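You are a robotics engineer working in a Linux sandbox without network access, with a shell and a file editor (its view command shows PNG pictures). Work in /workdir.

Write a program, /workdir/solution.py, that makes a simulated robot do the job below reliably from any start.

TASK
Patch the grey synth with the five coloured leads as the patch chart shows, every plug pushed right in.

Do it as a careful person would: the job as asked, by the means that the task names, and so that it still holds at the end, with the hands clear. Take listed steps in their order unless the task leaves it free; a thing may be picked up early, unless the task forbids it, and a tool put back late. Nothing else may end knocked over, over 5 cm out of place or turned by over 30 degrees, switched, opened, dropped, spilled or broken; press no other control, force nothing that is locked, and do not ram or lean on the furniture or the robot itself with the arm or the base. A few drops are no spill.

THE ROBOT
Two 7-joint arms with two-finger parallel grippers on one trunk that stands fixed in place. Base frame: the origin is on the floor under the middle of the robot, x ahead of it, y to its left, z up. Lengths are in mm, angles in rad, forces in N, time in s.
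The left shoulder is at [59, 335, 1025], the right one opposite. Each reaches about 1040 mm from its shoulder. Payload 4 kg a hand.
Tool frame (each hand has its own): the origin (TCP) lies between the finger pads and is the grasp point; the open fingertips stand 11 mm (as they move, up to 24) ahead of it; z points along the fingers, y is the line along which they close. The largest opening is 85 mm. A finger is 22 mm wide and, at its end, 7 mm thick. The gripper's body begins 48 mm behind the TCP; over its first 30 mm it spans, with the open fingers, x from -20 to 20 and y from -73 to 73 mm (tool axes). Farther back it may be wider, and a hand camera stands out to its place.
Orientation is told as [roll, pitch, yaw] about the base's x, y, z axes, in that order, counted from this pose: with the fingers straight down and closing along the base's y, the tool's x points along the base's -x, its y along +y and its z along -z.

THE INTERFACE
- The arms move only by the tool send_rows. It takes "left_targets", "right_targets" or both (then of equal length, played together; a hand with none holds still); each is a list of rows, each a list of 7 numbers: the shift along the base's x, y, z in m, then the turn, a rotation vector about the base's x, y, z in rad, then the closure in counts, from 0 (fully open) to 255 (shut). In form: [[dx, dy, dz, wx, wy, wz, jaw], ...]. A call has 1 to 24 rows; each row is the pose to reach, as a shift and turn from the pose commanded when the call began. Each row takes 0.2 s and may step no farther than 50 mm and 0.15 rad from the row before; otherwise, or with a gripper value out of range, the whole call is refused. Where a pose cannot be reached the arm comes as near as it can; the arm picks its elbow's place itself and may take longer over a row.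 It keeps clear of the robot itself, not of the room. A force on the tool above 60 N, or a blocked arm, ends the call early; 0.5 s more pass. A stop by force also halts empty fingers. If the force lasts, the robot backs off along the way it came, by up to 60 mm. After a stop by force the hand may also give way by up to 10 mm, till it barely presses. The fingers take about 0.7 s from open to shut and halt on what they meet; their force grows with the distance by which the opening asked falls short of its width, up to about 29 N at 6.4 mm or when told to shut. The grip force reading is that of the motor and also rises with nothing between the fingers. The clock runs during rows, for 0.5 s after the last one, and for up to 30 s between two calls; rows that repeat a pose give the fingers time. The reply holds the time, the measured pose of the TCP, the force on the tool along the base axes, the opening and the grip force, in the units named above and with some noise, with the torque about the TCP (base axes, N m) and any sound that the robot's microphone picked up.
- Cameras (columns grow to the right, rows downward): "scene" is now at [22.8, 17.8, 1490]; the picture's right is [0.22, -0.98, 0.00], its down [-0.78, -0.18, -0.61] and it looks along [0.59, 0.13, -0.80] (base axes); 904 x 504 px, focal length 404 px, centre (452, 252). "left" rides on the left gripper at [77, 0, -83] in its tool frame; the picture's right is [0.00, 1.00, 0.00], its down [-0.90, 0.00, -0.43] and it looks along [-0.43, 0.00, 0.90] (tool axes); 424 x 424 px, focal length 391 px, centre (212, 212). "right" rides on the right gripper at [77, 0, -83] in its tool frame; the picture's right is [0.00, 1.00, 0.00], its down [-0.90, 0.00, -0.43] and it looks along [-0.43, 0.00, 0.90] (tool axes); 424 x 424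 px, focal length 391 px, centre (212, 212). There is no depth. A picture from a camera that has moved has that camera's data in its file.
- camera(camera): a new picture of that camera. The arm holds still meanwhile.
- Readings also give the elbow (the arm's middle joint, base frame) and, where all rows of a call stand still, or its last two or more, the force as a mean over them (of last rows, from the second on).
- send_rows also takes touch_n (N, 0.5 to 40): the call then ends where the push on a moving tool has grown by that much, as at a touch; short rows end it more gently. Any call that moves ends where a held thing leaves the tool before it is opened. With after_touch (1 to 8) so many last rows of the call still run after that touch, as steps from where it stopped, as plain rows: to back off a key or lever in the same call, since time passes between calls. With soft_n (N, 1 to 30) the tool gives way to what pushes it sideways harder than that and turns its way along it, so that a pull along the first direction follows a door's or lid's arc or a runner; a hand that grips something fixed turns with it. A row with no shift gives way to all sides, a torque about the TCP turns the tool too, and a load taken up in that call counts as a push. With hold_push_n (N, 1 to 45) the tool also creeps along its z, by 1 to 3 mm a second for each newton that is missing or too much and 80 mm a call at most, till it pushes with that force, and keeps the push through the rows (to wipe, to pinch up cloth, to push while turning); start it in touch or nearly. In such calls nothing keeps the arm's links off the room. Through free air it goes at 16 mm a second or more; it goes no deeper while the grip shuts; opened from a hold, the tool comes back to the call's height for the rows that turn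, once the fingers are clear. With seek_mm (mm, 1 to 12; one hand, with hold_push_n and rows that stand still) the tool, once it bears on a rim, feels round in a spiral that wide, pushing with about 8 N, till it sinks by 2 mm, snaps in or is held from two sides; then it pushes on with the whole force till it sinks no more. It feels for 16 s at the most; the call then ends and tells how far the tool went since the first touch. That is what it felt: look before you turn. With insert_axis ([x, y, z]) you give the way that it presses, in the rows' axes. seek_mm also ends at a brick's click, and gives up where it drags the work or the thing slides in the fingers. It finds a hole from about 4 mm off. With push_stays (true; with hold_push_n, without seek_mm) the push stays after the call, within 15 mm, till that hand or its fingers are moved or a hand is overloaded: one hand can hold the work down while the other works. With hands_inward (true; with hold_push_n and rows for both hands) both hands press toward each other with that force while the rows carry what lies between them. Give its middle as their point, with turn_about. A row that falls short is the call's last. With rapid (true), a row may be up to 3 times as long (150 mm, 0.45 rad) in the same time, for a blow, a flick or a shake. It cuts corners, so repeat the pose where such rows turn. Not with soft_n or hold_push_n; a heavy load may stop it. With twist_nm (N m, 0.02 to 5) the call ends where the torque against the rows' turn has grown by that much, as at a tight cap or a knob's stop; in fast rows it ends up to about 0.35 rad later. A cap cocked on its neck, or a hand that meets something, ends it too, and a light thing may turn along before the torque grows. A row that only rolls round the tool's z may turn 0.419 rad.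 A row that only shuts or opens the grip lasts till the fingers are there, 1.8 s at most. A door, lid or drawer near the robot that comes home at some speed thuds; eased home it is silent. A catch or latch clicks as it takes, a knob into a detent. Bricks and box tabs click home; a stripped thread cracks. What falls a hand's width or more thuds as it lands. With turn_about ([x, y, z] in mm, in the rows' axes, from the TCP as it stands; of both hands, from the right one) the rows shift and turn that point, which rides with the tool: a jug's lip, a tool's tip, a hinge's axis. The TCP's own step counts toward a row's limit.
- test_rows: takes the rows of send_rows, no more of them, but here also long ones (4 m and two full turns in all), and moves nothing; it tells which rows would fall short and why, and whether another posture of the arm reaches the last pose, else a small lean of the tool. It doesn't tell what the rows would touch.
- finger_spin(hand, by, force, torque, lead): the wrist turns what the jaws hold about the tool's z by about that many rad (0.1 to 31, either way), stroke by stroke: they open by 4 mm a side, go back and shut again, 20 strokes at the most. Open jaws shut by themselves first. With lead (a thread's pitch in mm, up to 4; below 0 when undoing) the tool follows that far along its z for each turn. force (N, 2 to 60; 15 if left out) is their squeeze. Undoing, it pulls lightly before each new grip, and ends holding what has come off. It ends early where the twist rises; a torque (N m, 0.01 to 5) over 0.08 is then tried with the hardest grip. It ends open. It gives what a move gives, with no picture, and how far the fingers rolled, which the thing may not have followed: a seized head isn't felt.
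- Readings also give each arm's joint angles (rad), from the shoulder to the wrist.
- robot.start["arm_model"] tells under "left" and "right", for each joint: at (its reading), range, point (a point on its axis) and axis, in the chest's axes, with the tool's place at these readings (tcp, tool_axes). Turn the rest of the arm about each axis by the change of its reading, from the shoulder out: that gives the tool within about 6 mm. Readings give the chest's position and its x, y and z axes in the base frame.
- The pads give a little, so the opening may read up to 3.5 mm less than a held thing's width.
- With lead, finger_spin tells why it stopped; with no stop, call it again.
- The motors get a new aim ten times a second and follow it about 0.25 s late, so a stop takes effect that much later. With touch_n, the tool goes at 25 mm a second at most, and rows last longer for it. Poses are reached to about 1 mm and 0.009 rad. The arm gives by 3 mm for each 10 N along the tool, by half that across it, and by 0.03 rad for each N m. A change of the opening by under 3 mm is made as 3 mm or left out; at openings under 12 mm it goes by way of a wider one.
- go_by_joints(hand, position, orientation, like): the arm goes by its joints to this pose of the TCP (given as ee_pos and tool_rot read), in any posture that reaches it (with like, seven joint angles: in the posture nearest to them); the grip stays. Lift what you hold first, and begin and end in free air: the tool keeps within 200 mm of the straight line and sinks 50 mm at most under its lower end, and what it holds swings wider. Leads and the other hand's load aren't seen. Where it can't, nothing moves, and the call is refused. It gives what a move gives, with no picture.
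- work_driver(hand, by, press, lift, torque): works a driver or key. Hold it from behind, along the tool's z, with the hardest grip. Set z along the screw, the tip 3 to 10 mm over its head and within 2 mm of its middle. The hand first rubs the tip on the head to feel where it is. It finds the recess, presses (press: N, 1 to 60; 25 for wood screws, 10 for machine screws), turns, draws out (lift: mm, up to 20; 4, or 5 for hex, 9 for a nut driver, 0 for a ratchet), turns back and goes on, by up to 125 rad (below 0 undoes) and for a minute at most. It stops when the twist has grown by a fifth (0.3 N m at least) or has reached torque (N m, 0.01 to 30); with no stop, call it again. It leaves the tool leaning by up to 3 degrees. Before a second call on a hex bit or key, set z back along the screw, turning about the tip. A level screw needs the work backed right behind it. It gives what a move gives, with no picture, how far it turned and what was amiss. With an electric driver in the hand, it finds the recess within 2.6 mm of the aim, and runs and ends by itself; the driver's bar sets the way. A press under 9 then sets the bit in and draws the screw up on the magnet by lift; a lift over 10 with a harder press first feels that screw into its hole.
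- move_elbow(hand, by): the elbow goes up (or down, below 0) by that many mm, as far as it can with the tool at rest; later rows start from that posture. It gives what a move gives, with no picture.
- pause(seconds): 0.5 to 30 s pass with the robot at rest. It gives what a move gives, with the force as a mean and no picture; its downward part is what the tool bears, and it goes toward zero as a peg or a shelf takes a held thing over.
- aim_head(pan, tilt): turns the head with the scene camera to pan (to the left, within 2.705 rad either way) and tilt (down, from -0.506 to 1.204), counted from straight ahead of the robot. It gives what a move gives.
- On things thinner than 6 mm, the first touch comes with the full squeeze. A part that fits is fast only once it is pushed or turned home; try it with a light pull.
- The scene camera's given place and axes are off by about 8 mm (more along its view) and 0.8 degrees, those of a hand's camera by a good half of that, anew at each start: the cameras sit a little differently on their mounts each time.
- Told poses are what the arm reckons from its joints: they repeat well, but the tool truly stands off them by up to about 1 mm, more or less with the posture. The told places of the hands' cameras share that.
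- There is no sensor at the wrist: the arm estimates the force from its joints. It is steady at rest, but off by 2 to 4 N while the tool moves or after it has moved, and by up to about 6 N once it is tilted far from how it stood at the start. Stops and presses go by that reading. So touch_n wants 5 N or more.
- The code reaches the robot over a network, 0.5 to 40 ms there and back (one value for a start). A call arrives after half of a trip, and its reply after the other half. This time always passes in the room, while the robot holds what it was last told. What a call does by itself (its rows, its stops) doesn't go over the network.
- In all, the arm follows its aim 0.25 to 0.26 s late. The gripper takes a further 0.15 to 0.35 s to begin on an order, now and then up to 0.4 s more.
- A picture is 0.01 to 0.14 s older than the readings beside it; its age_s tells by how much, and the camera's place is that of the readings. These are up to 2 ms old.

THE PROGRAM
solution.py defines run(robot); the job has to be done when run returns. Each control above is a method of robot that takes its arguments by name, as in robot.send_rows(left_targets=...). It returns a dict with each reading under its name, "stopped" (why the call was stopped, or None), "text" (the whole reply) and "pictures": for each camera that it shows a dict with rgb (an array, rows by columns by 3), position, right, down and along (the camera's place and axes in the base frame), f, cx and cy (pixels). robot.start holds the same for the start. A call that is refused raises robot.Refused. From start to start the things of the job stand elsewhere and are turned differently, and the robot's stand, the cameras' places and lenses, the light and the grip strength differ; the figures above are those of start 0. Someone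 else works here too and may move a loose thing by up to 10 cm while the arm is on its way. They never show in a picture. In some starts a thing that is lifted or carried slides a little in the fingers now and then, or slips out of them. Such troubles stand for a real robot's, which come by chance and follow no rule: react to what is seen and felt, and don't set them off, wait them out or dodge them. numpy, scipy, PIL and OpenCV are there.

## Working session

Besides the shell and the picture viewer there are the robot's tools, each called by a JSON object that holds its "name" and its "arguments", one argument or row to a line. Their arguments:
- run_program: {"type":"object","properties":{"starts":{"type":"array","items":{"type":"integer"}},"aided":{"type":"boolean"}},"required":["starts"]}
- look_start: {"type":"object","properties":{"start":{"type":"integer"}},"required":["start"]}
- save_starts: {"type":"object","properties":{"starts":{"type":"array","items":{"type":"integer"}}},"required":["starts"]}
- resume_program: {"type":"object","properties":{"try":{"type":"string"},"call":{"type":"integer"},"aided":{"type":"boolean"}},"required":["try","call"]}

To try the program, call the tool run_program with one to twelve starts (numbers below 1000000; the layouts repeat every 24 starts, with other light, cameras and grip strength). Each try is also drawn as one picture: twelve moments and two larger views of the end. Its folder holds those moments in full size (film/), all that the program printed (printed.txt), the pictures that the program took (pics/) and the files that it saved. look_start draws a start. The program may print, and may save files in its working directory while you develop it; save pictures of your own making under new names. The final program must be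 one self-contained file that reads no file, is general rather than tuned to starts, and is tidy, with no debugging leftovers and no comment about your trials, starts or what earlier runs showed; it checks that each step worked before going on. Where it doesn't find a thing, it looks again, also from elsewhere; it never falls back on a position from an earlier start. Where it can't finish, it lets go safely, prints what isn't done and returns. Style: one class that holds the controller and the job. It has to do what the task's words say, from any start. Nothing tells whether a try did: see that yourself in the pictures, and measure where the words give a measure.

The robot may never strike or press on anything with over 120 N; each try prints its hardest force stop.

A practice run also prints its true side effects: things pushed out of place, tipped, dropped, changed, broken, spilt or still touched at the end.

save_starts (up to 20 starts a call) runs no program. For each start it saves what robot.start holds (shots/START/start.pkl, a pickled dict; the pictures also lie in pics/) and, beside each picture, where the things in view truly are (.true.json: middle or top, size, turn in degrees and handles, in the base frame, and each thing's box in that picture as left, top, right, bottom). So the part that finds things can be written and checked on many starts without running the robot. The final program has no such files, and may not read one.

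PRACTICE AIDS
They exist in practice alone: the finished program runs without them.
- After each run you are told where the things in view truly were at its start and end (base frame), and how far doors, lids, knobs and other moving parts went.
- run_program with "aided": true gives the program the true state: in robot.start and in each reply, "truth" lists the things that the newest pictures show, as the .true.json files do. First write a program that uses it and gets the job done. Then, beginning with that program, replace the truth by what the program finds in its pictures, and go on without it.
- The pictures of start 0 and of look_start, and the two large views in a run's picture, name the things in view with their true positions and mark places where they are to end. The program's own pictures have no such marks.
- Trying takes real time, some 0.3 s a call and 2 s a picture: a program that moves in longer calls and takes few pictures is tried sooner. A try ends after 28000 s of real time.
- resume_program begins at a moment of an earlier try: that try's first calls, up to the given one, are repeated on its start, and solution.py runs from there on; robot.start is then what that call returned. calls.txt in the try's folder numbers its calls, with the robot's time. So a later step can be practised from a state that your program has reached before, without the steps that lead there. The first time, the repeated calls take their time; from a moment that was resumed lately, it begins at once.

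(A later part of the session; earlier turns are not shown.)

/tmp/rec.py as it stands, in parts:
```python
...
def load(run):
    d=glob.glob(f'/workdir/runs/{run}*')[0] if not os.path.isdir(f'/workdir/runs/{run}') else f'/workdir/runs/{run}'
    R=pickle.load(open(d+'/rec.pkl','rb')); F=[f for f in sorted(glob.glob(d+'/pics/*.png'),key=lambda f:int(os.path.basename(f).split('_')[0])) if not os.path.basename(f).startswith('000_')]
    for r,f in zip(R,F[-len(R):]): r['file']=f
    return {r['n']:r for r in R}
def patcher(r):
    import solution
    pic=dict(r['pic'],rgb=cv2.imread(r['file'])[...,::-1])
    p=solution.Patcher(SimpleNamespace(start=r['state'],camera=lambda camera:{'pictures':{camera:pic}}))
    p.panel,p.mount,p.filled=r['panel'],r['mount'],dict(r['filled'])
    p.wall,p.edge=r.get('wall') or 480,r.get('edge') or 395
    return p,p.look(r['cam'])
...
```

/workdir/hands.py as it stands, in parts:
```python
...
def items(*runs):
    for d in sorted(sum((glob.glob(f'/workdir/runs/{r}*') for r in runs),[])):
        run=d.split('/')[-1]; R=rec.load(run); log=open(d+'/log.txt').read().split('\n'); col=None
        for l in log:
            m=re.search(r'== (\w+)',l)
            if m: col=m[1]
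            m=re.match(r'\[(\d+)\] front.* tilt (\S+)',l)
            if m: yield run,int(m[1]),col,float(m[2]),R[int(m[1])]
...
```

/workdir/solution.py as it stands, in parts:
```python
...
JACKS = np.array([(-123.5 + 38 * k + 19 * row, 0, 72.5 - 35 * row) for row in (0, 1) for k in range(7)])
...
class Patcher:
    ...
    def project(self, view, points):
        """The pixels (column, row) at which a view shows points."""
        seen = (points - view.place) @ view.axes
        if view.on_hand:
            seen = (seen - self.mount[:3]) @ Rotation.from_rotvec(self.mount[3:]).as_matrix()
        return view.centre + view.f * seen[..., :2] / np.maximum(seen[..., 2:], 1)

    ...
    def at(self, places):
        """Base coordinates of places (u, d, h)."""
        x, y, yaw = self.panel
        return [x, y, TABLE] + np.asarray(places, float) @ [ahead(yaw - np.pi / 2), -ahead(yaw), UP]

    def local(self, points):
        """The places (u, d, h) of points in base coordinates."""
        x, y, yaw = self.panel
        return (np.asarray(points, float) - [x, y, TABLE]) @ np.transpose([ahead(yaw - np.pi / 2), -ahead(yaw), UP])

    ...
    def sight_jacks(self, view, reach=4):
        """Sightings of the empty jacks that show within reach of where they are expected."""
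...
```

```bash
cd /workdir && cat src/d_map.py src/e_plan.py
```

```text
    # ------------------------------------------------------------------ the leads on the table

    def read_map(self, layer, points):
        """The values of one of the map's layers at points on the table."""
        return sample(layer, points[..., :2] - self.map.corner)

    def draw_map(self, view, fresh=0.0):
        """Enters a view in the map where no view has looked more steeply down, and in a cone fresh wide."""
        pixels = self.project(view, self.map.points).astype(np.float32)
        rows, columns = (np.indices(view.rgb.shape[:2]) - view.centre[::-1, None, None]) / view.f
        clear = np.uint8((rows < 0.09) | (np.abs(columns) < 0.3))
        hidden = [grid((-161, 161), (3, -102), (0, 102))]
        hidden += [JACKS[jack] + grid((-8, 8), (0, 42), (-8, 8)) for jack in self.filled]
        for box in hidden:
            cv2.fillConvexPoly(clear, cv2.convexHull(np.int32(self.project(view, self.at(box)).round())), 0)
        seen = cv2.remap(clear, pixels, None, cv2.INTER_NEAREST) > 0
        rgb = cv2.remap(view.rgb, pixels, None, cv2.INTER_LINEAR, borderMode=cv2.BORDER_REPLICATE)
        layers, hue, saturation = tints(rgb)
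        layers['white'] = np.clip(3 - 10 * saturation, 0, 1) * bright_strips(
            rgb.mean(2), np.maximum.reduce([*layers.values()]), seen & (self.map.points[..., 0] > self.edge + 12))
        tan = np.uint8((saturation > 0.3) & (np.abs(hue - 28) < 13) & seen & (self.map.points[..., 0] > self.edge + 25))
        layers['foreign'] = cv2.dilate(cv2.erode(tan, np.ones((7, 7))), np.ones((35, 35)))
        slant = np.linalg.norm(self.map.points[..., :2] - view.place[:2], axis=2) / (view.place[2] - TABLE)
        better = seen & (slant < np.maximum(self.map.slant, fresh))
        self.map.slant[better] = slant[better]
        for name, layer in layers.items():
            self.map.layers.setdefault(name, np.zeros(seen.shape, np.float32))[better] = layer[better]

    def survey(self, number):
        """Maps the table round the synth, a pixel to the mm. Tells whether the synth is where it was.

        The first of the surveys begins a new map; the others are drawn over it.
        """
        if number == 0:
            corner = np.round(self.panel[:2]) - [400, 450]
            x, y = np.meshgrid(np.arange(620) + corner[0], np.arange(900) + corner[1])
            self.map = SimpleNamespace(corner=corner, layers={}, slant=np.full(x.shape, np.inf),
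                                       points=np.dstack([x, y, np.full(x.shape, TABLE + PLUG_RADIUS)]))
        self.map.slant += 10
        apart, out, height = SURVEYS[number]
        places = self.at([(-apart, out, height), (0, out + 30, height), (apart, out, height)])
        places[:, 1] = np.clip(places[:, 1], -150, self.wall - 110)
        views = self.look_from(*[(*place, 0, 0.52) for place in places[::1 if self.pose()[1] > self.panel[1] else -1]])
        for view in views:
            self.draw_map(view)
        return any(self.sight_jacks(view) or len(self.plugs_shown(view)) > 1 for view in views)

    def match_plug(self, colour, poses):
        """How well a plug of that colour fits the map at each pose (x, y, yaw)."""
        barrel = grid(np.linspace(-15.5, 11.5, 10), (-4.5, -2, 0, 2, 4.5))
        tail = grid(np.arange(-40, -18, 3), [0])
        sides = grid(np.linspace(-15, 11, 8), (-7.5, 7.5))
        ends = np.r_[grid((14.5, 17, 21), (-4.5, -3, 3, 4.5)), grid((-19, -23, -27), (-6, 6))]
        return sum(weight * self.read_map(self.map.layers[colour], placed(points, poses)).mean(1)
                   for points, weight in ((barrel, 0.75), (tail, 0.25), (sides, -0.4), (ends, -0.6)))

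    def loose_plugs(self, colour):
        """The plugs of that colour that the map shows on the table."""
        thick = cv2.blur(self.map.layers[colour], (9, 9)) > 0.7
        thick &= cv2.blur(self.map.layers[colour], (35, 35)) < 0.62
        spots = self.map.points[::2, ::2, :2][thick[::2, ::2]]
        if not len(spots):
            return []
        poses = np.array([(x, y, yaw) for x, y in spots for yaw in np.arange(0, 2 * np.pi, np.pi / 15)])
        scores = np.concatenate([self.match_plug(colour, some) for some in batches(poses)])
        plugs = []
        while len(plugs) < 2 - list(self.filled.values()).count(colour) and scores.max() > 0.35:
            pose = poses[scores.argmax()]
            for size in (1, 0.25):
                trials = pose + size * grid(span(3, 1), span(3, 1), span(0.16, 0.04))
                fits = self.match_plug(colour, trials)
                pose = trials[fits.argmax()]
            along, aside = relative(poses, pose)
            scores[(np.abs(along) < 25) & (np.abs(aside) < 9)] = 0
            if fits.max() > 0.5:
                plugs.append(SimpleNamespace(colour=colour, pose=pose, score=fits.max()))
        return plugs

    def mapped_points(self, colour):
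        """The x and y of points on the lead of that colour."""
        mask = cv2.morphologyEx(np.uint8(self.map.layers[colour] > 0.45), cv2.MORPH_OPEN, np.ones((2, 2)))
        _, labels, stats, _ = cv2.connectedComponentsWithStats(mask)
        solid = (mask > 0) & (stats[labels, cv2.CC_STAT_AREA] > 30) & (self.map.points[..., 0] > self.edge + 10)
        return self.map.points[::2, ::2, :2][solid[::2, ::2]]

    def cord_pieces(self, colour):
        """Poses (x, y, yaw) on straight pieces of the cord of that colour, each in one of its two directions."""
        line, sides = grid(span(12, 3), [0]), grid(span(12, 4), (-4.5, 4.5))
        spots = self.mapped_points(colour)
        poses = np.array([(x, y, yaw) for x, y in spots for yaw in span(np.pi / 2, np.pi / 30)[1:]]).reshape(-1, 3)
        fits = sum(weight * self.read_map(self.map.layers[colour], placed(points, poses)).mean(1)
                   for points, weight in ((line, 1), (sides, -1)))
        pieces = []
        while fits.max(initial=0) > 0.55:
            pieces.append(poses[fits.argmax()])
            fits[np.linalg.norm(poses[:, :2] - pieces[-1][:2], axis=1) < 7] = 0
        return pieces

    # ------------------------------------------------------------------ choosing what to do

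    def reaches(self, pose, point=TCP):
        """Whether the arm can put a point of the tool at a pose, and keep off the wall."""
        axes = hand_axes(*pose[3:])
        place = pose[:3] - axes @ point
        return (WRIST_RANGE[0] < np.linalg.norm(place + axes @ WRIST - SHOULDER) < WRIST_RANGE[1]
                and (place + self.outline @ axes.T)[:, 1].max() < self.wall - 6)

    def collides(self, pose):
        """Whether a hand pose is out of reach or meets something."""
        points = pose[:3] + self.outline @ hand_axes(*pose[3:]).T
        u, d, h = self.local(points).T
        hit = (np.abs(u) < SYNTH_HALF_WIDTH + 4) & (d < 5) & (d > -SYNTH_DEPTH - 4) & (h < SYNTH_HEIGHT + 4)
        for jack in self.filled:
            hit |= (np.abs(u - JACKS[jack, 0]) < 12) & (d > 0) & (d < 42) & (h < JACKS[jack, 2] + 9)
        hit |= (h < 85) & (self.read_map(self.map.layers['foreign'], points) > 0.5)
        return hit.any() or not self.reaches(pose)

    def grasp_for(self, pose, grips=GRIPS):
        """The first of the grips that the hand can take at a pose (x, y, yaw); None if it can take none."""
        return next((grasp for grip in grips if not self.collides(grasp := table_grasp(pose, *grip))), None)

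    @staticmethod
    def clearance(pose, points, own=False, front=15):
        """The distance from the axis of a plug at that pose, up to front, to the nearest of the points on a lead."""
        along, aside = relative(points, pose)
        distance = np.hypot(along - np.clip(along, -10, front), aside)
        itself = (np.abs(aside) < 4) & (along > 10) & (along < PIN_TIP + 4)
        if own:
            itself |= (along < BARREL_FRONT + 4) & (np.abs(aside) < 9.5 + 0.6 * np.maximum(-20 - along, 0))
        return distance[~itself].min(initial=100)

    def room_at(self, plug, colours=COLOURS, front=15):
        """The clearance of a loose plug from the leads named."""
        return min(self.clearance(plug.pose, self.mapped_points(colour), colour == plug.colour, front)
                   for colour in colours)

    def failures(self, colour, pose):
        """How often a lead has been tried for at that place."""
        return sum(other == colour and np.linalg.norm(place[:2] - pose[:2]) < 12 for other, place in self.attempts)

    def empty_jacks(self, colour):
        return [jack for jack in self.patch[colour] if jack not in self.filled]

    def on_table(self, u, d, turn=0.0):
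        """The pose (x, y, yaw) at a place by the synth, turned to the left from facing it."""
        return np.r_[self.at([u, d, 0])[:2], self.panel[2] + turn]

    def facing(self, u, d, h, tilt=HANG_TILT):
        """The hand's pose at a place by the synth, facing it."""
        return np.r_[self.at([u, d, h]), self.panel[2], 0, tilt]

    def loop_shape(self, colour):
        """Points below a lead once it has both its plugs in."""
        left, right = np.sort(JACKS[list(self.patch[colour]), 0])
        middle, half = (left + right) / 2, max(16, 0.27 * (right - left))
        depth = 166 - 0.0015 * (right - left) ** 2
        corners = ((left, 0), (left, 45), (middle - half, depth - 35), (middle, depth),
                   (middle + half, depth - 35), (right, 45), (right, 0))
        return polyline(*[self.on_table(*corner)[:2] for corner in corners])

    def unfit(self, colour, pose):
        """The cost of laying a plug at a pose (x, y, yaw), whatever other leads lie there."""
        if self.grasp_for(pose, GRIPS[:1]) is None or pose[0] < self.edge + 55:
            return 2.0
        unseen = not np.isfinite(self.read_map(self.map.slant, placed(grid((-20, 20), (-20, 20)), pose))).all()
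        return 0.3 * unseen + 0.4 * self.failures(colour, pose) + max(0, abs(self.local([*pose[:2], 0])[0]) - 220) / 100

    def landings(self, colour, jack):
        """Ways to lay down a hanging lead's far plug as the other goes to a jack: its pose, the cost and the path."""
        home, across = JACKS[jack, 0], JACKS[sum(self.patch[colour]) - jack, 0] - JACKS[jack, 0]
        for side, apart, d in grid((-1, 1), range(110, 201, 15), range(130, 221, 30)):
            u = home + side * (apart + 24)
            over = d - HANGS_BEHIND
            path = [self.facing(u, over, HANG_HEIGHT), self.facing(u - side * 10, over, HANGS_BELOW - 12),
                    self.facing((u + home) / 2 - side * 10, (over + 50) / 2, HANGS_BELOW - 90)]
            pose = self.on_table(home + side * apart, d, -side * np.arctan2(apart, 180 - d))
            if np.hypot(apart + BOOT_END, d - 40) < LEASH and self.reaches(path[0], tip_in(GRIPS[0])):
                kink = max(0, -side * across - 40) / 150      # a cord that is taken back across stays by the panel
                tried = sum(np.exp(-np.linalg.norm(place - path[0]) / 50)
                            for other, place in self.drapes if other == colour)
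                yield pose, self.unfit(colour, pose) + kink + tried + (abs(apart - 170) + abs(d - 190)) / 600, path

    def grips_at(self, jack, filled):
        """The grips with which the arm can push a plug into a jack between the filled ones."""
        lean = lean_for(jack, frozenset(filled))
        place = self.at(JACKS[jack] - [0, PIN_LENGTH + 6, 0])
        return [grip for grip in GRIPS
                if lean is not None and self.reaches(np.r_[place, self.panel[2], lean, grip[0]], tip_in(grip))]

    def ready_plugs(self, colour, grips=GRIPS, beside=COLOURS):
        """The loose plugs of a lead that the hand can take from between the leads named, the freest first.

        A plug that was draped lies on top of the other leads, so that they may pass under its pin.
        """
        front, needed = (0, ROOM - 6) if len(self.empty_jacks(colour)) == 1 else (15, ROOM - 3)
        plugs = [plug for plug in self.loose_plugs(colour) if self.grasp_for(plug.pose, grips) is not None
                 and self.failures(colour, plug.pose) < 2 and self.room_at(plug, beside, front) > needed]
        return sorted(plugs, key=lambda plug: self.failures(colour, plug.pose) - min(self.room_at(plug), 30) / 20
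                      + np.abs(self.grasp_for(plug.pose, grips)[3:]) @ [0.05, 0, 0.5])

    def plan(self, colours):
        """Of the loose leads, the one to take now, its first jack and the path that lays down its other plug.

        That begins the order in which plugs are least likely to lie under or beside other leads.
        """
        def risks(colour, poses, doubt):
            """Poses by leads by (as it lies, once it is patched): the risk that it is in the fingers' way."""
            table = np.reshape([[(risk(self.clearance(pose, lying[other], other == colour), doubt),
                                  risk(self.clearance(pose, loops[other]), doubt + 4)) for other in COLOURS]
                                for pose in poses], (-1, len(COLOURS), 2))
            return table * [1, 0.9]
        lying = {colour: self.mapped_points(colour) for colour in COLOURS}
        loops = {colour: self.loop_shape(colour) for colour in COLOURS}
        taking, laying = {}, {}
        for colour in colours:
            taking[colour] = risks(colour, [plug.pose for plug in self.ready_plugs(colour, beside=[colour])], 2)
            for jack in self.patch[colour]:
                ways = list(self.landings(colour, jack))
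                table = risks(colour, [way[0] for way in ways], 7)
                table[:, COLOURS.index(colour)] = 0
                laying[jack] = table, np.array([way[1] for way in ways]), [way[2] for way in ways]

        @cache
        def awkward(jack, filled):
            """The cost of getting at a jack between the filled ones."""
            return min((0.1 * bool(lean_for(jack, filled)) + tilt / 2 for tilt, _ in self.grips_at(jack, filled)),
                       default=np.inf)

        @cache
        def best(left):
            """The cost of patching the leads that are left, and the first step."""
            if not left:
                return 0, None
            done = [int(colour in colours and colour not in left) for colour in COLOURS]
            filled = frozenset(self.filled).union(*(self.patch[colour] for colour in colours if colour not in left))
            options = []
            for colour in left:
                freeing = taking[colour][:, range(len(COLOURS)), done].max(1).min(initial=1)
                cost = freeing * (0.3 + 0.08 * len(left)) + 0.15 * len(left) * self.setbacks[colour]
                cost += best(tuple(other for other in left if other != colour))[0]
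                for one, two in permutations(self.patch[colour]):
                    table, costs, paths = laying[one]
                    costs = costs + table[:, range(len(COLOURS)), done].max(1)
                    if paths and two not in filled:
                        reaching = awkward(one, filled) + awkward(two, filled | {one})
                        options.append((cost + reaching + costs.min(), (colour, one, paths[costs.argmin()])))
            return cheapest(options)
        cost, step = best(tuple(colours))
        self.note('plan cost', round(cost, 2))
        if cost == np.inf:
            raise RuntimeError('the hand cannot get at all the jacks')
        return step

    def plug_behind(self, colour, place):
        """Where the plug lies that a pull at a place on a lead draws first; if none shows, the lead's far end."""
        points = self.mapped_points(colour)
        ends = [plug.pose[:2] for plug in self.loose_plugs(colour)]
        return min(ends, key=lambda end: np.linalg.norm(end - place),
                   default=points[np.linalg.norm(points - place, axis=1).argmax()])

    def outward(self, colour, pose):
        """The direction square to a lead's cord at a pose (x, y, yaw), away from the lead's other leg."""
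        along, aside = relative(self.mapped_points(colour), pose)
        return ahead(pose[2] - np.copysign(np.pi / 2, aside[np.hypot(along, aside) < 80].sum()))[:2]

    def pinches(self, colour, near=None):
        """For each leg of a lead: the cost and the grasp of the pinch on its cord where the fingers have most room."""
        points = np.concatenate([self.mapped_points(other) for other in COLOURS])
        ends = np.reshape([plug.pose[:2] for plug in self.loose_plugs(colour)], (-1, 2))
        legs = {}
        for piece in self.cord_pieces(colour):
            along, aside = relative(points, piece)
            distance = np.hypot(np.maximum(np.abs(along) - 6, 0), aside)
            left, right = (distance[side * aside > 4 + along ** 2 / 60].min(initial=25) for side in (1, -1))
            shift = np.clip((min(left, 19) - min(right, 19)) / 2, -3.5, 3.5)
            room, leg = min(left - shift, right + shift), np.linalg.norm(ends - piece[:2], axis=1).min(initial=200)
            if room < 11 or leg < 40 or piece[0] < self.edge + 15:
                continue
            for turn in (0, np.pi):
                grasp = self.grasp_for(piece + shift * ahead(piece[2] + np.pi / 2) + turn * UP, CORD_GRIPS)
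                if grasp is not None and (near is None or np.linalg.norm((grasp - near)[:4] * [1, 1, 0, 20]) < 30):
                    cost = self.failures(colour, grasp) - room / 12 + grasp[5] + 0.2 * abs(grasp[3]) + leg / 200
                    legs.setdefault(self.outward(colour, piece)[1] > 0, []).append((cost, grasp))
        return [cheapest(options) for options in legs.values()]

    def tow_from(self, colour, grasp):
        """The cost and the hand's poses of the low tow from a pinch that is likeliest to leave a plug lying free.

        The cord is drawn back from the plug, then aside. Away from its other leg, that also parts the two plugs.
        """
        others = np.concatenate([self.mapped_points(other) for other in COLOURS if other != colour])
        points, tree = np.r_[others, self.mapped_points(colour)], KDTree(others)
        pinch = shifted(grasp, FINGERTIP)[:2]
        leg, outward = self.plug_behind(colour, pinch) - pinch, self.outward(colour, np.r_[pinch, grasp[3]])
        options = []
        for back, on, out in grid((10, 40, 70, 100), range(-150, 61, 30), span(255, 30)):
            corners = pinch + np.array([(0, 0), (-back, 0), (on, out)]) @ [unit(leg), outward]
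            if corners[1, 0] < min(pinch[0] - 25, TOW_LIMIT) or corners[2, 0] < self.edge + 25:
                continue
            lag = unit(unit(leg) - 0.7 * unit(corners[2] - corners[1]))       # the stiff cord trails only a little
            plug = np.r_[corners[2] + np.linalg.norm(leg) * lag, heading(lag)]
            track = polyline(*corners, step=10)
            crossings = (tree.query(np.r_[track, track + leg])[0] < 8).sum()
            cost = self.unfit(colour, plug) + 2 * risk(self.clearance(plug, points) - 10, 10)
            options.append((cost + np.clip((130 - out) / 150, 0, 1.5) + 0.02 * (crossings + len(track)), corners))
        for cost, corners in sorted(options, key=lambda option: option[0]):
            way = [grasp + np.r_[corner - pinch, TOW_HEIGHT, 0, 0, 0] for corner in corners]
            if not any(map(self.collides, polyline(*way, step=40))):
                return cost, way
        return np.inf, None

    def tow_for(self, colour, near=None):
        """The best pinch on a lead's cord, then the hand's poses that tow it; None if there is none."""
        options = []
        for cost, grasp in self.pinches(colour, near):
            towing, way = self.tow_from(colour, grasp)
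            if way:
                options.append((cost / 2 + towing, [grasp, *way]))
        return cheapest(options)[1]
```

```bash
cd /workdir && cat src/z_dbg.py mk.sh t_syn.py rec.py seg.sh dg.sh; ls; ls -d */ | head -50
```

```text
import pickle as _pk, time as _tm, traceback as _tb
np.set_printoptions(precision=2, suppress=True, linewidth=220, legacy='1.25')
class _Robot:
    def __init__(s, r): s.r = r; s.start = r.start; s.Refused = r.Refused; s.n = 0; s.log = open('log.txt', 'w'); s.rec = []; s.truth = {}; s.state = None; s.t0 = _tm.time()
    def __getattr__(s, k):
        f = getattr(s.r, k)
        def g(**kw):
            r = f(**kw); s.n += 1
            if k == 'move_elbow': print('   [%d] elbow' % s.n, s.state and s.state['left_elbow'], r['left_elbow'], np.subtract(r['left_ee_pos'], s.state['left_ee_pos']) if s.state else '', r['text'][:0], file=s.log, flush=True)
            if k == 'go_by_joints':
                d = np.array(r['left_joint angles']) - kw['like']
                if np.abs(d).max() > 0.15: print('   [%d] JOINTS OFF' % s.n, np.array(kw['like']), d, file=s.log, flush=True)
            extra = [l[:130] for l in r['text'].split('\n') if l != 'heard: snap' and any(w in l for w in ('heard', 'leant', 'short', 'block', 'left the', 'slid', 'could not'))]
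            if extra or r.get('stopped'): print('   [%d]' % s.n, (r.get('stopped') or '')[:110], extra, file=s.log, flush=True)
            if 'left_ee_pos' in r: s.state = {a: b for a, b in r.items() if a not in ('pictures', 'truth')}
            if k == 'camera':
                s.truth = r.get('truth') or []
                s.rec.append(dict(n=s.n, cam=kw['camera'], pic={a: b for a, b in r['pictures'][kw['camera']].items() if a != 'rgb'}, truth=s.truth, state=s.state))
            return r
        return g
class _Dbg(Patcher):
    def note(s, *a): print('[%d]' % s.robot.n, *a, file=s.robot.log, flush=True)
    def uv(s, p): return (*s.local([*p[:2], 0])[:2].round().astype(int).tolist(), round(np.degrees(nearest_turn(p[2] - s.panel[2], 0))))
    def next_step(s):
        s.note('loose', ' '.join(c[0].upper() + str(s.uv(p.pose)) for c in COLOURS for p in s.loose_plugs(c)))
        col = {'red': (255, 0, 0), 'green': (0, 255, 0), 'blue': (60, 60, 255), 'yellow': (255, 255, 0), 'white': (255, 255, 255), 'foreign': (90, 0, 90)}
        V = sum(s.map.layers[k][..., None] * np.array(col[k]) for k in col) + (s.map.slant < 99)[..., None] * 40
        cv2.imwrite('map%03d.png' % s.robot.n, np.clip(V, 0, 255).astype(np.uint8).transpose(1, 0, 2)[::-1, ::-1, ::-1])
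        t = _tm.process_time(); r = Patcher.next_step(s); s.note('plan cost time', round(_tm.process_time() - t, 1)); return r
    def look(s, camera='left'):
        v = Patcher.look(s, camera); s.robot.rec[-1].update(panel=s.panel, mount=s.mount, filled=dict(s.filled), jaw=s.jaw, wall=s.wall, edge=s.edge)
        if s.jaw == SHUT and 0:
            p, R = s.tool()
            for t in s.robot.truth:
                if t['name'].endswith('plug') and np.linalg.norm(t['centre'] - p) < 35: s.note('   true in hand', R.T @ (t['centre'] - p), t['yaw'], t['tilt'])
        return v
    def send(s, rows, **k):
        a, A = s.tool(); want = s.foresee(s.posture(), [(a + 1000 * np.array(r[:3]), Rotation.from_rotvec(r[3:6]).as_matrix() @ A) for r in rows])[-1, 0] if len(rows) > 4 and 'turn_about' not in k else None
        Patcher.send(s, rows, **k)
        if want is not None and not s.state['stopped'] and np.abs(s.posture()[0] - want).max() > 0.3: s.note('   MISPREDICTED', want, s.posture()[0])
    def travel(s, *a, **k):
        ok = Patcher.travel(s, *a, **k)
        if not ok and (s.state['stopped'] or k.get('rest', 1)): s.note('   NOT ARRIVED', np.array(a[-1]), s.pose(k.get('point', TCP)), np.array(s.state['left_joint angles']), s.state['left_elbow'])
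        s.elbow = max(getattr(s, 'elbow', -999), s.state['left_elbow'][1] - s.wall) if s.chart is not None else -999
        return ok
def run(robot):
    r = _Robot(robot); p = _Dbg(r)
    try: p.run()
    except Exception: _tb.print_exc(file=r.log); print('EXC')
    p.note('end', p.state['time_s'], 'real', round(_tm.time() - r.t0), 'elbow', round(getattr(p, 'elbow', 0)), len(p.filled)); print('filled', len(p.filled), 'time', p.state['time_s'], 'attempts', len(p.attempts))
    _pk.dump(r.rec, open('rec.pkl', 'wb'))
cd /workdir
python3 - "$1" <<'PY'
import glob,re,sys
final=sys.argv[1]=='final'
parts=[open(f).read().strip('\n') for f in sorted(glob.glob('src/[a-y]_*.py'))]
s='\n\n'.join(parts)+'\n'
if final: s=re.sub(r'(?m)^ *self\.note\(.*\n','',s)
else: s+=open('src/z_dbg.py').read()
open('solution.py','w').write(s)
PY
python3 -m pyflakes solution.py 2>/dev/null; python3 -c "import solution"
import glob,os,pickle,sys,rec,numpy as np,multiprocessing as mp
from solution import *
anywhere = grid(np.arange(480, 880, 10), np.arange(-200, 520, 5), span(0.7, 0.07))
def work(run):
    R=rec.load(run); ns=[n for n in R if R[n]['cam']=='scene']
    if not ns: return
    later=[R[n]['panel'] for n in R if n>ns[0]+18 and R[n]['panel'] is not None]
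    true=later[0] if later and '1072' not in run else np.array([612.,145,0.02])
    p,v=rec.patcher(R[ns[0]]); near=np.linalg.norm(anywhere[:,:2]-true[:2],axis=1)<70
    a=p.match_synth(v,anywhere[near]); b=p.match_synth(v,anywhere[~near&(np.linalg.norm(anywhere[:,:2]-true[:2],axis=1)>100)]); c=p.match_synth(v,anywhere)
    return run,a[1],b[1],(a[0]-true).round(2),(b[0]-true).round(2),np.linalg.norm((c[0]-true)[:2])<70
if __name__=='__main__':
    runs=[os.path.basename(d) for r in ('020','021','023','024','025','029') for d in sorted(glob.glob(f'runs/{r}_start*')) if os.path.exists(d+'/rec.pkl')]
    with mp.Pool(4) as P: res=[r for r in P.map(work,runs) if r]
    res.sort(key=lambda r:r[1]-r[2])
    for r in res[:8]: print(r[0],round(r[1],2),round(r[2],2),r[3],r[4],r[5])
    print(len(res),'true',np.percentile([r[1] for r in res],[0,10,50,100]).round(2),'false',np.percentile([r[2] for r in res],[0,50,90,100]).round(2),'wrong',[r[0] for r in res if not r[5]])
    print('err',np.abs([r[3] for r in res]).max(0))
import pickle,glob,cv2,numpy as np,sys,os
from types import SimpleNamespace
def load(run):
    d=glob.glob(f'/workdir/runs/{run}*')[0] if not os.path.isdir(f'/workdir/runs/{run}') else f'/workdir/runs/{run}'
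    R=pickle.load(open(d+'/rec.pkl','rb')); F=[f for f in sorted(glob.glob(d+'/pics/*.png'),key=lambda f:int(os.path.basename(f).split('_')[0])) if not os.path.basename(f).startswith('000_')]
    for r,f in zip(R,F[-len(R):]): r['file']=f
    return {r['n']:r for r in R}
def patcher(r):
    import solution
    pic=dict(r['pic'],rgb=cv2.imread(r['file'])[...,::-1])
    p=solution.Patcher(SimpleNamespace(start=r['state'],camera=lambda camera:{'pictures':{camera:pic}}))
    p.panel,p.mount,p.filled=r['panel'],r['mount'],dict(r['filled'])
    p.wall,p.edge=r.get('wall') or 480,r.get('edge') or 395
    return p,p.look(r['cam'])
if __name__=='__main__':
    R=load(sys.argv[1])
    if len(sys.argv)==2: print(list(R)); sys.exit()
    cols,sc=int(sys.argv[2]),float(sys.argv[3]); ims=[]
    for n in map(int,sys.argv[4:]):
        n=max(k for k in R if k<=n); im=cv2.resize(cv2.imread(R[n]['file']),None,fx=sc,fy=sc,interpolation=cv2.INTER_AREA if sc<1 else cv2.INTER_CUBIC)
        im=np.clip(im*1.25,0,255).astype(np.uint8)
        cv2.putText(im,str(n),(4,14),0,0.5,(0,255,255),1); ims.append(im)
    H=max(i.shape[0] for i in ims); W=max(i.shape[1] for i in ims); m=np.zeros(((len(ims)+cols-1)//cols*H,cols*W,3),np.uint8)
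    for k,i in enumerate(ims): m[k//cols*H:k//cols*H+i.shape[0],k%cols*W:k%cols*W+i.shape[1]]=i
    cv2.imwrite('/workdir/v/a.png',m)
# usage: seg.sh RUN_startN from to
awk -v a=$2 -v b=$3 '{ if (match($0,/\[[0-9]+\]/)) n=substr($0,RSTART+1,RLENGTH-2)+0; if (n>=a && n<=b) print }' runs/$1/log.txt | grep -v -E "plan cost|posture|took" | cut -c1-${4:-210}
# usage: dg.sh RUN starts...  only the unusual lines
W=${W:-120} H=400 sh lg.sh "$@" | grep -v -E "\] == (red|green|blue|white|yellow) [0-9]|panel|inspect|\] end|^\[[24]\] NOT ARR" | awk '/ probe /{n++; if(n>2) next} !/ probe /{if(n>2) print "   (" n " probes)"; n=0} {print}'
ba0.py
ba1.py
base.py
body.py
dg.sh
e1.py
e2.py
e24.py
e25.py
e26.py
e27.py
e28.py
e29.py
e3.py
e4.py
e4d.py
ed.py
exp.py
hands.py
inhand.py
lay.py
lays.py
lg.sh
map999.png
maps.py
maps2.py
mk.sh
mkexp.py
mkres.py
mo.py
mock.py
mont.py
mp.py
pics
pushes.py
pushes2.py
rec.py
runs
seg.sh
shots
sol_keep.py
solution.py
src
src_016
src_018
src_020
src_021
src_023
src_024
src_025
src_029
start0
syn.py
t_back.py
t_ch.py
t_ch0.py
t_col.py
t_drag.py
t_first.py
t_hand.py
t_ik.py
t_ik2.py
t_insp.py
t_insp2.py
t_map.py
t_plan.py
t_plug.py
t_post.py
t_reach.py
t_reach2.py
t_ready.py
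t_syn.py
t_touch.py
t_tow.py
t_wall.py
t_white.py
t_why.py
trail.py
v
pics/
runs/
shots/
src/
src_016/
src_018/
src_020/
src_021/
src_023/
src_024/
src_025/
src_029/
start0/
v/
```

```bash
cd /workdir && sh seg.sh 029_start2408 0 517 170 | grep -E "follow|==|inspect|pop|stall|NOT|heard" | head -80
```

```text
[30] == blue 3 (199, 75, -4) room 32 landing [200. 105. 360.]
[46]    follow 2 0.17 [ 2.18  0.61 -0.05]
[69] == blue 11 (166, 188, -92) room 40 landing None
[82]    follow 5 0.57 [-0.33 -0.93 -1.89]
[105] == green 10 (-189, 71, -14) room 37 landing [204. 105. 360.]
[123]    follow 7 0.39 [ 0.49 -0.2  -0.56]
[146] == green 5 (165, 184, -92) room 34 landing None
[158]    follow 5 0.24 [-0.46  0.37  0.18]
[179] == yellow lay
[199] == yellow lay
[222] == yellow 7 (136, 136, 6) room 19 landing [104. 105. 360.]
[238]    follow 3 0.05 [ 2.28 -0.   -0.17]
[261] == yellow 4 (47, 179, -108) room 16 landing None
[274]    follow 3 0.31 [-1.68 -0.04 -0.1 ]
[298] == red 9 (-113, 140, 16) room 36 landing [-222.  105.  360.]
[314]    follow 4 0.28 [ 0.79 -1.04  0.14]
[337] == red 0 (-181, 184, 92) room 100 landing None
[349]    follow 3 0.26 [1.44 0.85 0.09]
[372] == white lay
[394] == white 13 (138, 176, 35) room 72 landing [-70. 105. 360.]
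[410]    follow 0 0.0 [0. 0. 0.]
[431] == white 6 (-39, 182, 95) room 48 landing None
[444]    follow 0 0.0 [0. 0. 0.]
[466]    follow 6 1.0 [-1.64 -0.59 -1.45]
[466] inspect b3:-1.5 b11:-2.5 g10:-2.1 g5:8.8 y7:-1.3 y4:-2.3 r9:-2.1 r0:-1.2 w13:-4.0 w6:2.7
[486]    follow 6 1.08 [ 0.2   0.07 -0.11]
[486] inspect b3:-1.2 b11:-2.3 g10:-2.0 g5:8.3 y7:-1.3 y4:-2.4 r9:-2.1 r0:-1.0 w13:-4.4 w6:3.3
[514]    follow 5 1.09 [ 1.51 -2.05  0.22]
[514] inspect b3:5.7 b11:-4.9 g10:5.4 g5:5.7 y7:8.5 y4:-4.1 r9:7.3 r0:8.7 w13:-9.4 w6:2.0
```

```bash
cd /workdir && sh seg.sh 029_start2408 430 517 170; ls runs/029_start2408; 
```

```text
[431] loose W(-39, 182, 95)
[431] == white 6 (-39, 182, 95) room 48 landing None
[433] close [((-43, 184, 95), 1.0, 54)] 1
[438] down [ 0.63 -0.18 -0.04  0.   -0.    0.  ] [ 1.8 -0.7 -0.7]
[440] shut 11.9
[444]    follow 0 0.0 [0. 0. 0.]
[450]  probe 0.0 0.0 0.26 [ 3.75  0.48 -0.92] [-1.7  1.6 -0.6] roll 0.0
[451]  push 12.0 [ 7.93  0.8  -1.05] [-7.7  3.   1.2] 
[452]  push 12.0 [ 8.74  0.75 -0.92] [-4.3  1.6 -1.9] 
[453]  push 16.0 [12.97  0.81 -0.75] [-4.8  2.1 -0.8] SNAP
[454]  push 16.0 [13.03  0.88 -0.62] [-3.8  2.2 -0.7] 
[455]  push 19.5 [13.04  0.75 -0.73] [-10.    3.1   0.4] 
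[466]    follow 6 1.0 [-1.64 -0.59 -1.45]
[466] inspect b3:-1.5 b11:-2.5 g10:-2.1 g5:8.8 y7:-1.3 y4:-2.3 r9:-2.1 r0:-1.2 w13:-4.0 w6:2.7
[473]  push 12.0 [ 4.75 -0.32  0.01] [-12.8   5.1   2.5] 
[474]  push 12.0 [ 5.63  0.01 -0.42] [-10.5   4.2   2.2] 
[475]  push 16.0 [ 5.76  0.08 -0.73] [-16.8   6.2   3.8] 
[486]    follow 6 1.08 [ 0.2   0.07 -0.11]
[486] inspect b3:-1.2 b11:-2.3 g10:-2.0 g5:8.3 y7:-1.3 y4:-2.4 r9:-2.1 r0:-1.0 w13:-4.4 w6:3.3
[493]  push 12.0 [6.07 0.11 0.21] [-10.7   3.7   2. ] 
[494]  push 12.0 [ 6.6  -0.34 -0.55] [-11.7   2.1   1.7] 
[495]  push 16.0 [ 6.76 -0.31 -0.89] [-18.1   4.3   4.1] 
[496]  push 16.0 [ 8.95  0.1  -1.16] [-15.    3.5   2. ] 
[497]  push 19.5 [ 9.06  0.09 -1.23] [-20.    6.1   3.3] 
[498]  push 19.5 [11.42  0.2  -1.53] [-14.6   4.5   0.7] 
[499]  push 22.0 [12.69  0.51 -1.5 ] [-16.5   4.9   1.9] 
[500]  push 22.0 [13.51  0.47 -2.13] [-16.3   2.8   0.6] 
[501]  push 25.0 [15.54  0.92 -1.76] [-18.9   5.9   1.6] 
[502]  push 25.0 [16.69  1.11 -1.56] [-15.6   3.1   0.7] 
[503]  push 28.0 [18.36  1.43 -1.13] [-18.9   3.7   1.9] 
[514]    follow 5 1.09 [ 1.51 -2.05  0.22]
[514] inspect b3:5.7 b11:-4.9 g10:5.4 g5:5.7 y7:8.5 y4:-4.1 r9:7.3 r0:8.7 w13:-9.4 w6:2.0
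   [516] JOINTS OFF [-0.05 -0.03 -0.01  1.65 -0.    1.52  0.04] [ 0.21 -0.01  0.2   0.01  0.   -0.   -0.  ]
[517] end 1077.2 real 915 elbow -128 10
calls.txt
film
film.png
log.txt
map030.png
map069.png
map105.png
map146.png
map179.png
map199.png
map222.png
map261.png
map298.png
map337.png
map372.png
map394.png
map431.png
pics
printed.txt
rec.pkl
solution.py
```

```bash
cd /workdir && python3 rec.py 029_start2408 && python3 rec.py 029_start2408 3 1.25 462 464 466 510 512 514
```

```text
[7, 10, 13, 16, 18, 21, 23, 26, 28, 30, 32, 46, 65, 67, 69, 72, 82, 101, 103, 105, 108, 123, 142, 144, 146, 148, 158, 175, 177, 179, 181, 195, 197, 199, 202, 218, 220, 222, 224, 238, 257, 259, 261, 264, 274, 294, 296, 298, 300, 314, 333, 335, 337, 339, 349, 368, 370, 372, 374, 390, 392, 394, 396, 410, 427, 429, 431, 433, 444, 462, 464, 466, 482, 484, 486, 510, 512, 514]
```

View /workdir/v/a.png

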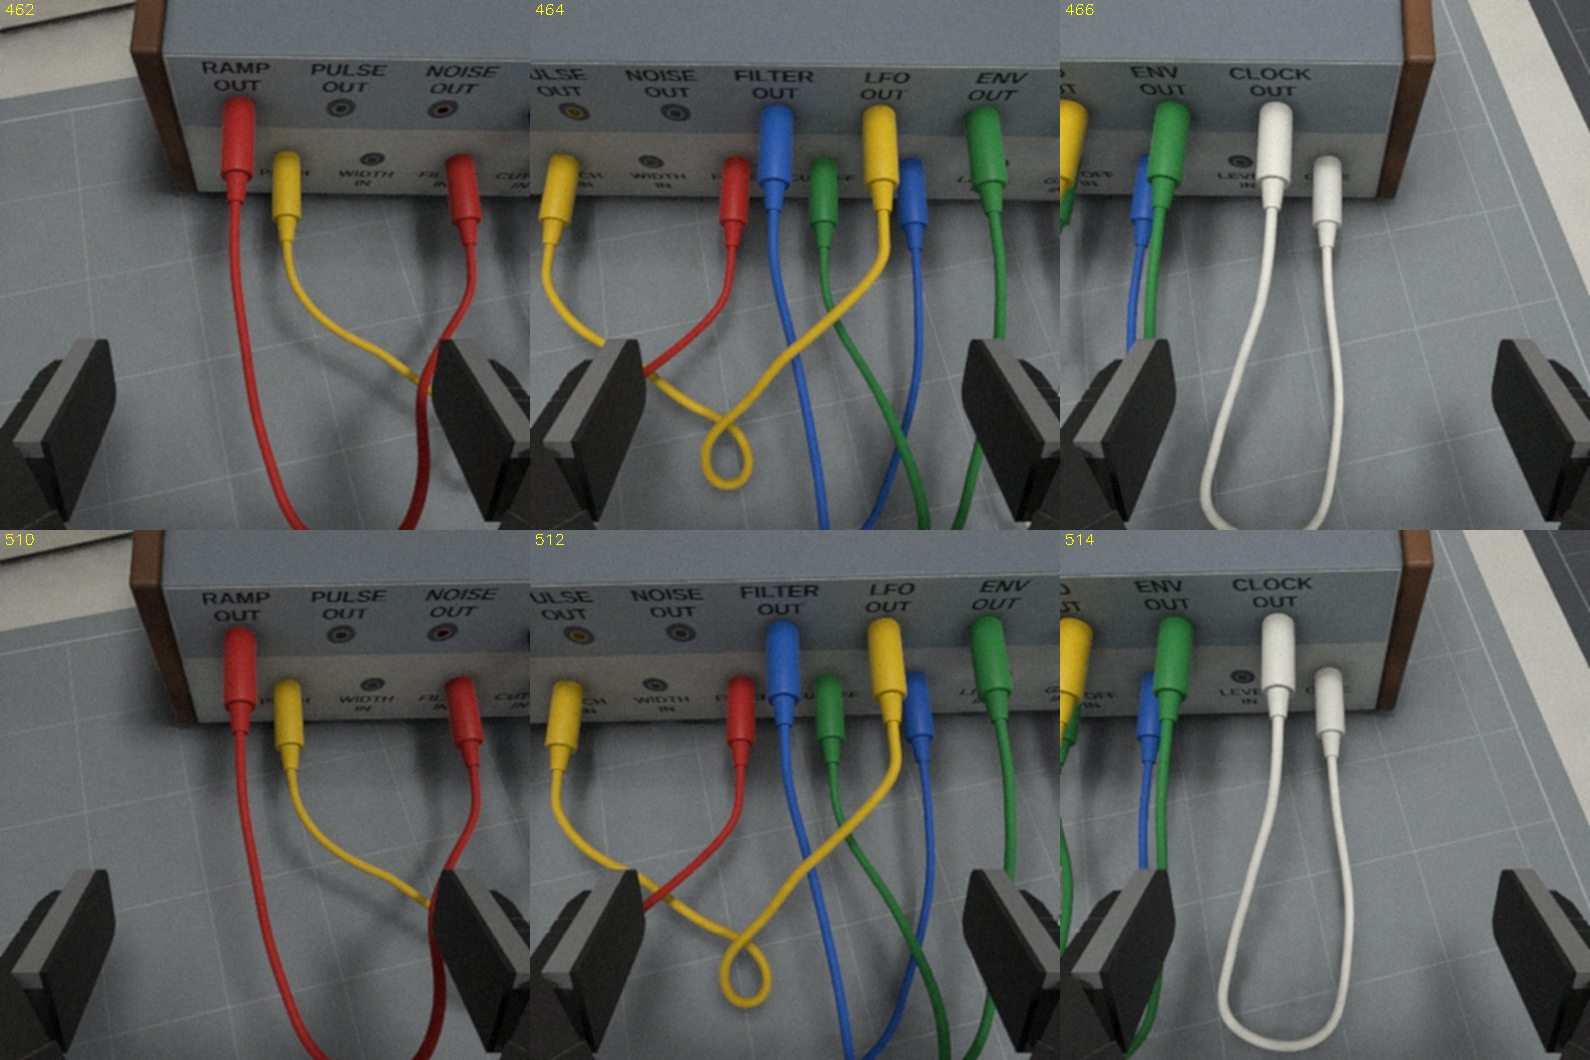

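```bash
cd /workdir && cat > t_tr.py <<'EOF'
import rec,sys,numpy as np
np.set_printoptions(precision=2,suppress=True,linewidth=200)
R=rec.load(sys.argv[1])
last=None
for n,r in R.items():
    t=[t for t in r['truth'] if 'synth' in t['name'] and 'centre' in t]
    if n==7: print([ (t['name']) for t in r['truth']]); 
    if t and r['panel'] is not None:
        t=t[0]; yaw=np.radians(t['yaw']); 
        cur=(tuple(np.round(t['centre'],1)),round(t['yaw'],2),tuple(np.round(r['panel']*[1,1,57.3],1)))
        if cur!=last: print(n,t['name'],*cur, r['mount']*[1,1,1,100,100,100])
        last=cur
EOF
python3 t_tr.py 029_start2408; python3 -c "
import rec
R=rec.load('029_start2408'); print(R[466]['truth'][:3], len(R[466]['truth']))"; cat runs/029_start2408/printed.txt | head -40
```

```text
[]
[] 0
Not done: the yellow plug cannot be got at. Leads not patched: none.
filled 10 time 1077.2 attempts 13
```

```bash
cd /workdir && sh mk.sh && head -12 runs/029_start2408/log.txt | cut -c1-220; cat > t_res.py <<'EOF'
import rec,sys,numpy as np
from solution import *
np.set_printoptions(precision=1,suppress=True,linewidth=200)
R=rec.load(sys.argv[1])
for n in map(int,sys.argv[2:]):
    p,v=rec.patcher(R[n])
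    out=[]
    for _,j,px in p.sight_jacks(v,9):
        J=np.array([p.project(v,p.at(JACKS[j]+d)) for d in ([0,0,0],[1,0,0],[0,0,1])])
        out.append((j,np.linalg.solve((J[1:]-J[0]).T,px-J[0])))
    print(n,(p.panel*[1,1,57.3]),'cam',p.local(v.place),*[f'{j}:{d}' for j,d in out])
EOF
python3 t_res.py 029_start2408 10 13 16 18 21 46 82 123 158 238 274 314 349 410 444 462 464 466 482 484 486 510 512 514
```

```text
[3]    posture 43 -> 57 [-1.   -0.02 -0.93  1.63 -0.02  1.52  0.08]
   [4] JOINTS OFF [-1.   -0.02 -0.93  1.63 -0.02  1.52  0.08] [ 0.3  -0.    0.3   0.01 -0.   -0.   -0.01]
[7]    posture 3 -> 58 [-0.2   0.35 -0.68  2.22 -1.09 -0.33  1.08]
[10]    posture 47 -> 54 [-0.16  0.74 -0.53  2.25 -0.59 -0.7   0.6 ]
[13]    posture 22 -> 64 [-0.15  0.71 -0.37  2.2   0.29 -0.44  0.22]
[17]    MISPREDICTED [ 0.86  0.74  0.31  2.   -1.62 -0.47  0.63] [ 1.3   0.99  1.04  2.01 -1.03  0.13 -0.14]
[18]    posture -7 -> 64 [ 1.    0.74  0.54  2.15 -0.22 -0.34 -0.4 ]
[21]    posture 40 -> -999 [ 0.2   0.3  -0.27  2.07  2.06  0.5  -2.28]
[23] panel [699.21 152.86  -0.19] [-2.91  2.17 -6.97  0.01  0.01 -0.01] 16 wall 541 edge 389 {'red': (0, 9), 'yellow': (4, 7), 'green': (5, 10), 'blue': (3, 11), 'white': (6, 13)}
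[23]    posture 6 -> 65 [-0.15  0.34 -0.1   1.78  0.01  0.5   0.05]
[30] loose R(-117, 135, 14) R(-74, 129, 18) Y(62, 94, 29) Y(85, 79, -3) G(-191, 66, -15) G(-231, 55, -15) B(199, 75, -4) B(164, 52, -9) W(9, 145, 14) W(-5, 149, 6)
[30] plan cost 2.4
10 [696.  143.  -13.8] cam [ -0.5 149.4 340.6] 0:[-3.  -0.1] 1:[-4.2  0.8] 2:[-5.7  1.7] 3:[-7.4  2.7] 7:[-3.8  1.1] 8:[-5.1  2. ] 9:[-6.6  3.1] 10:[-8.4  4. ]
13 [690.6 158.6  -7.9] cam [-70.4 109.8 215.7]
16 [690.6 158.6  -7.9] cam [ -0.1 110.3 214.9] 4:[3.9 5.9] 5:[1.4 1.7] 11:[2.2 6.9] 12:[0.7 1.7] 13:[ 1.4 -3.7]
18 [690.6 158.6  -7.9] cam [  0.2 110.  214.8]
21 [690.6 158.6  -7.9] cam [ 69.8 109.3 214.5] 5:[5.3 3.2] 6:[ 2.4 -0.9] 11:[7.2 8.7] 12:[3.4 3.5] 13:[ 1.8 -1.9]
46 [699.2 152.9 -10.7] cam [ -9.4  54.8 227.1] 3:[-0.3  8.6] 4:[-2.6  6. ] 11:[-2.9  6.5]
82 [701.4 153.5 -10.7] cam [ 48.2  56.2 228. ] 4:[ 1. -2.] 5:[ 1.  -4.6] 6:[ 2.2 -7.1] 10:[2.  0.3] 11:[ 1.1 -3.1] 12:[ 1.6 -6.4]
123 [701.1 152.5 -11.8] cam [  9.8  57.4 226.6] 2:[2.2 1.7] 4:[-0.7  0.5] 5:[-1.4  0. ] 8:[3.5 3.6] 9:[1.7 2.9] 10:[0.1 2. ] 12:[-1.5  0.5]
158 [701.6 152.3 -12.1] cam [ 66.4  56.1 227. ] 4:[ 0.7 -1.3] 5:[-0.1 -1.3] 6:[-0.6 -1.3] 12:[-0.2 -0.5] 13:[-0.6 -0.6]
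238 [701.1 152.7 -12. ] cam [-104.7   55.1  226.4] 0:[1.1 7. ] 1:[-1.4  6.7] 2:[-3.6  6.5] 8:[-2.3  8.9] 9:[-4.5  8.6]
274 [703.4 152.7 -12.1] cam [ 28.   55.4 226.9] 4:[ 0.5 -5.3] 9:[ 0.6 -4.8] 12:[ 1.4 -5.4]
314 [701.7 152.7 -12.2] cam [-29.3  56.4 226.7] 1:[2.3 2.2] 2:[0.7 2.2] 8:[1.8 3.7] 9:[0.2 3.6]
349 [702.5 151.6 -12.1] cam [-123.8   56.3  227. ] 0:[-0.6  3.1] 1:[-2.2  3. ] 8:[-2.6  4.4]
410 [703.9 152.5 -12. ] cam [122.7  54.5 227.7]
444 [703.9 152.5 -12. ] cam [103.2  56.4 227. ]
462 [703.9 152.5 -12. ] cam [-111.   110.3  215. ] 1:[ 0.3 -0.5] 2:[-0.2 -0.4] 8:[0.4 0.2]
464 [703.9 152.5 -12. ] cam [  0.2 108.9 216.4] 2:[ 1.4 -1.9] 8:[ 2.1 -1.4]
466 [703.9 152.5 -12. ] cam [125.2 110.2 214. ] 12:[ 0.7 -4.8]
482 [702.3 151.9 -12.9] cam [-110.4  109.6  214.7] 1:[-0.9  0.3] 2:[-1.9  1. ] 8:[-1.   1.5]
484 [702.3 151.9 -12.9] cam [  0.2 108.8 214.9] 2:[ 0.6 -1.2] 8:[ 1.3 -0.8]
486 [702.3 151.9 -12.9] cam [124.3 110.2 215.6] 12:[0.7 0. ]
510 [702.5 152.  -12.9] cam [-109.5  109.4  215.5] 1:[0.9 1.8] 2:[-1.   3.9] 8:[0.5 4.2]
512 [702.5 152.  -12.9] cam [ -0.7 109.3 215.3] 2:[3.7 1.6] 8:[4.5 1.8]
514 [702.5 152.  -12.9] cam [125.2 109.6 214.7] 12:[4.4 8.1]
```

{"name": "save_starts", "arguments": {
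  "starts": [2408,1072]
}}

```text
shots/2408: start.pkl, pics/000_scene.true.json, pics/000_right.true.json, pics/000_left.true.json
shots/1072: start.pkl, pics/000_scene.true.json, pics/000_right.true.json, pics/000_left.true.json
```

```bash
cd /workdir && python3 -c "
import json
for s in (2408,1072,8,16):
    T=json.load(open(f'shots/{s}/pics/000_scene.true.json'))
    T=T if isinstance(T,list) else T.get('things',T)
    print(s,[t for t in T if 'plug' not in t['name']][:8] if s==2408 else [t for t in T if 'synth' in t['name']])
" | cut -c1-1800; python3 rec.py 029_start2408 3 1.2 10 13 16 18 21
```

```text
2408 [{'name': 'green patch lead', 'centre': [596.0, 414.0, 733.0], 'corners': [[543.0, 423.0, 732.0], [646.0, 365.0, 736.0], [665.0, 403.0, 736.0], [560.0, 453.0, 732.0]], 'top_z': 736.0, 'box': [336, 224, 379, 257]}, {'name': 'red patch lead', 'centre': [494.0, 269.0, 733.0], 'corners': [[440.0, 280.0, 732.0], [445.0, 249.0, 732.0], [560.0, 250.0, 736.0], [560.0, 294.0, 736.0]], 'top_z': 736.0, 'box': [381, 259, 411, 304]}, {'name': 'white patch lead', 'centre': [461.0, 182.0, 733.0], 'corners': [[412.0, 201.0, 732.0], [410.0, 167.0, 732.0], [528.0, 173.0, 736.0], [526.0, 190.0, 736.0]], 'top_z': 736.0, 'box': [411, 277, 437, 323]}, {'name': 'yellow patch lead', 'centre': [509.0, 97.0, 736.0], 'corners': [[452.0, 89.0, 732.0], [578.0, 90.0, 736.0], [569.0, 104.0, 735.0], [457.0, 115.0, 735.0]], 'top_z': 740.0, 'box': [452, 268, 474, 313]}, {'name': 'blue patch lead', 'centre': [517.0, 23.0, 733.0], 'corners': [[462.0, 34.0, 732.0], [562.0, -20.0, 736.0], [592.0, 11.0, 736.0], [481.0, 60.0, 732.0]], 'top_z': 736.0, 'box': [478, 269, 517, 313]}, {'name': 'model head', 'centre': [511.0, -206.0, 740.0], 'size': [26.0, 28.0, 21.0], 'yaw': -60.0, 'tilt': 0, 'foot_top_z':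 [730.0, 751.0], 'box': [587, 305, 604, 320]}]
1072 []
8 []
16 [{'name': 'patch synth', 'centre': [659.0, 145.0, 780.0], 'size': [316.0, 99.0, 100.0], 'yaw': -89.0, 'tilt': 0, 'foot_top_z': [730.0, 830.0], 'box': [351, 187, 462, 232]}]
```

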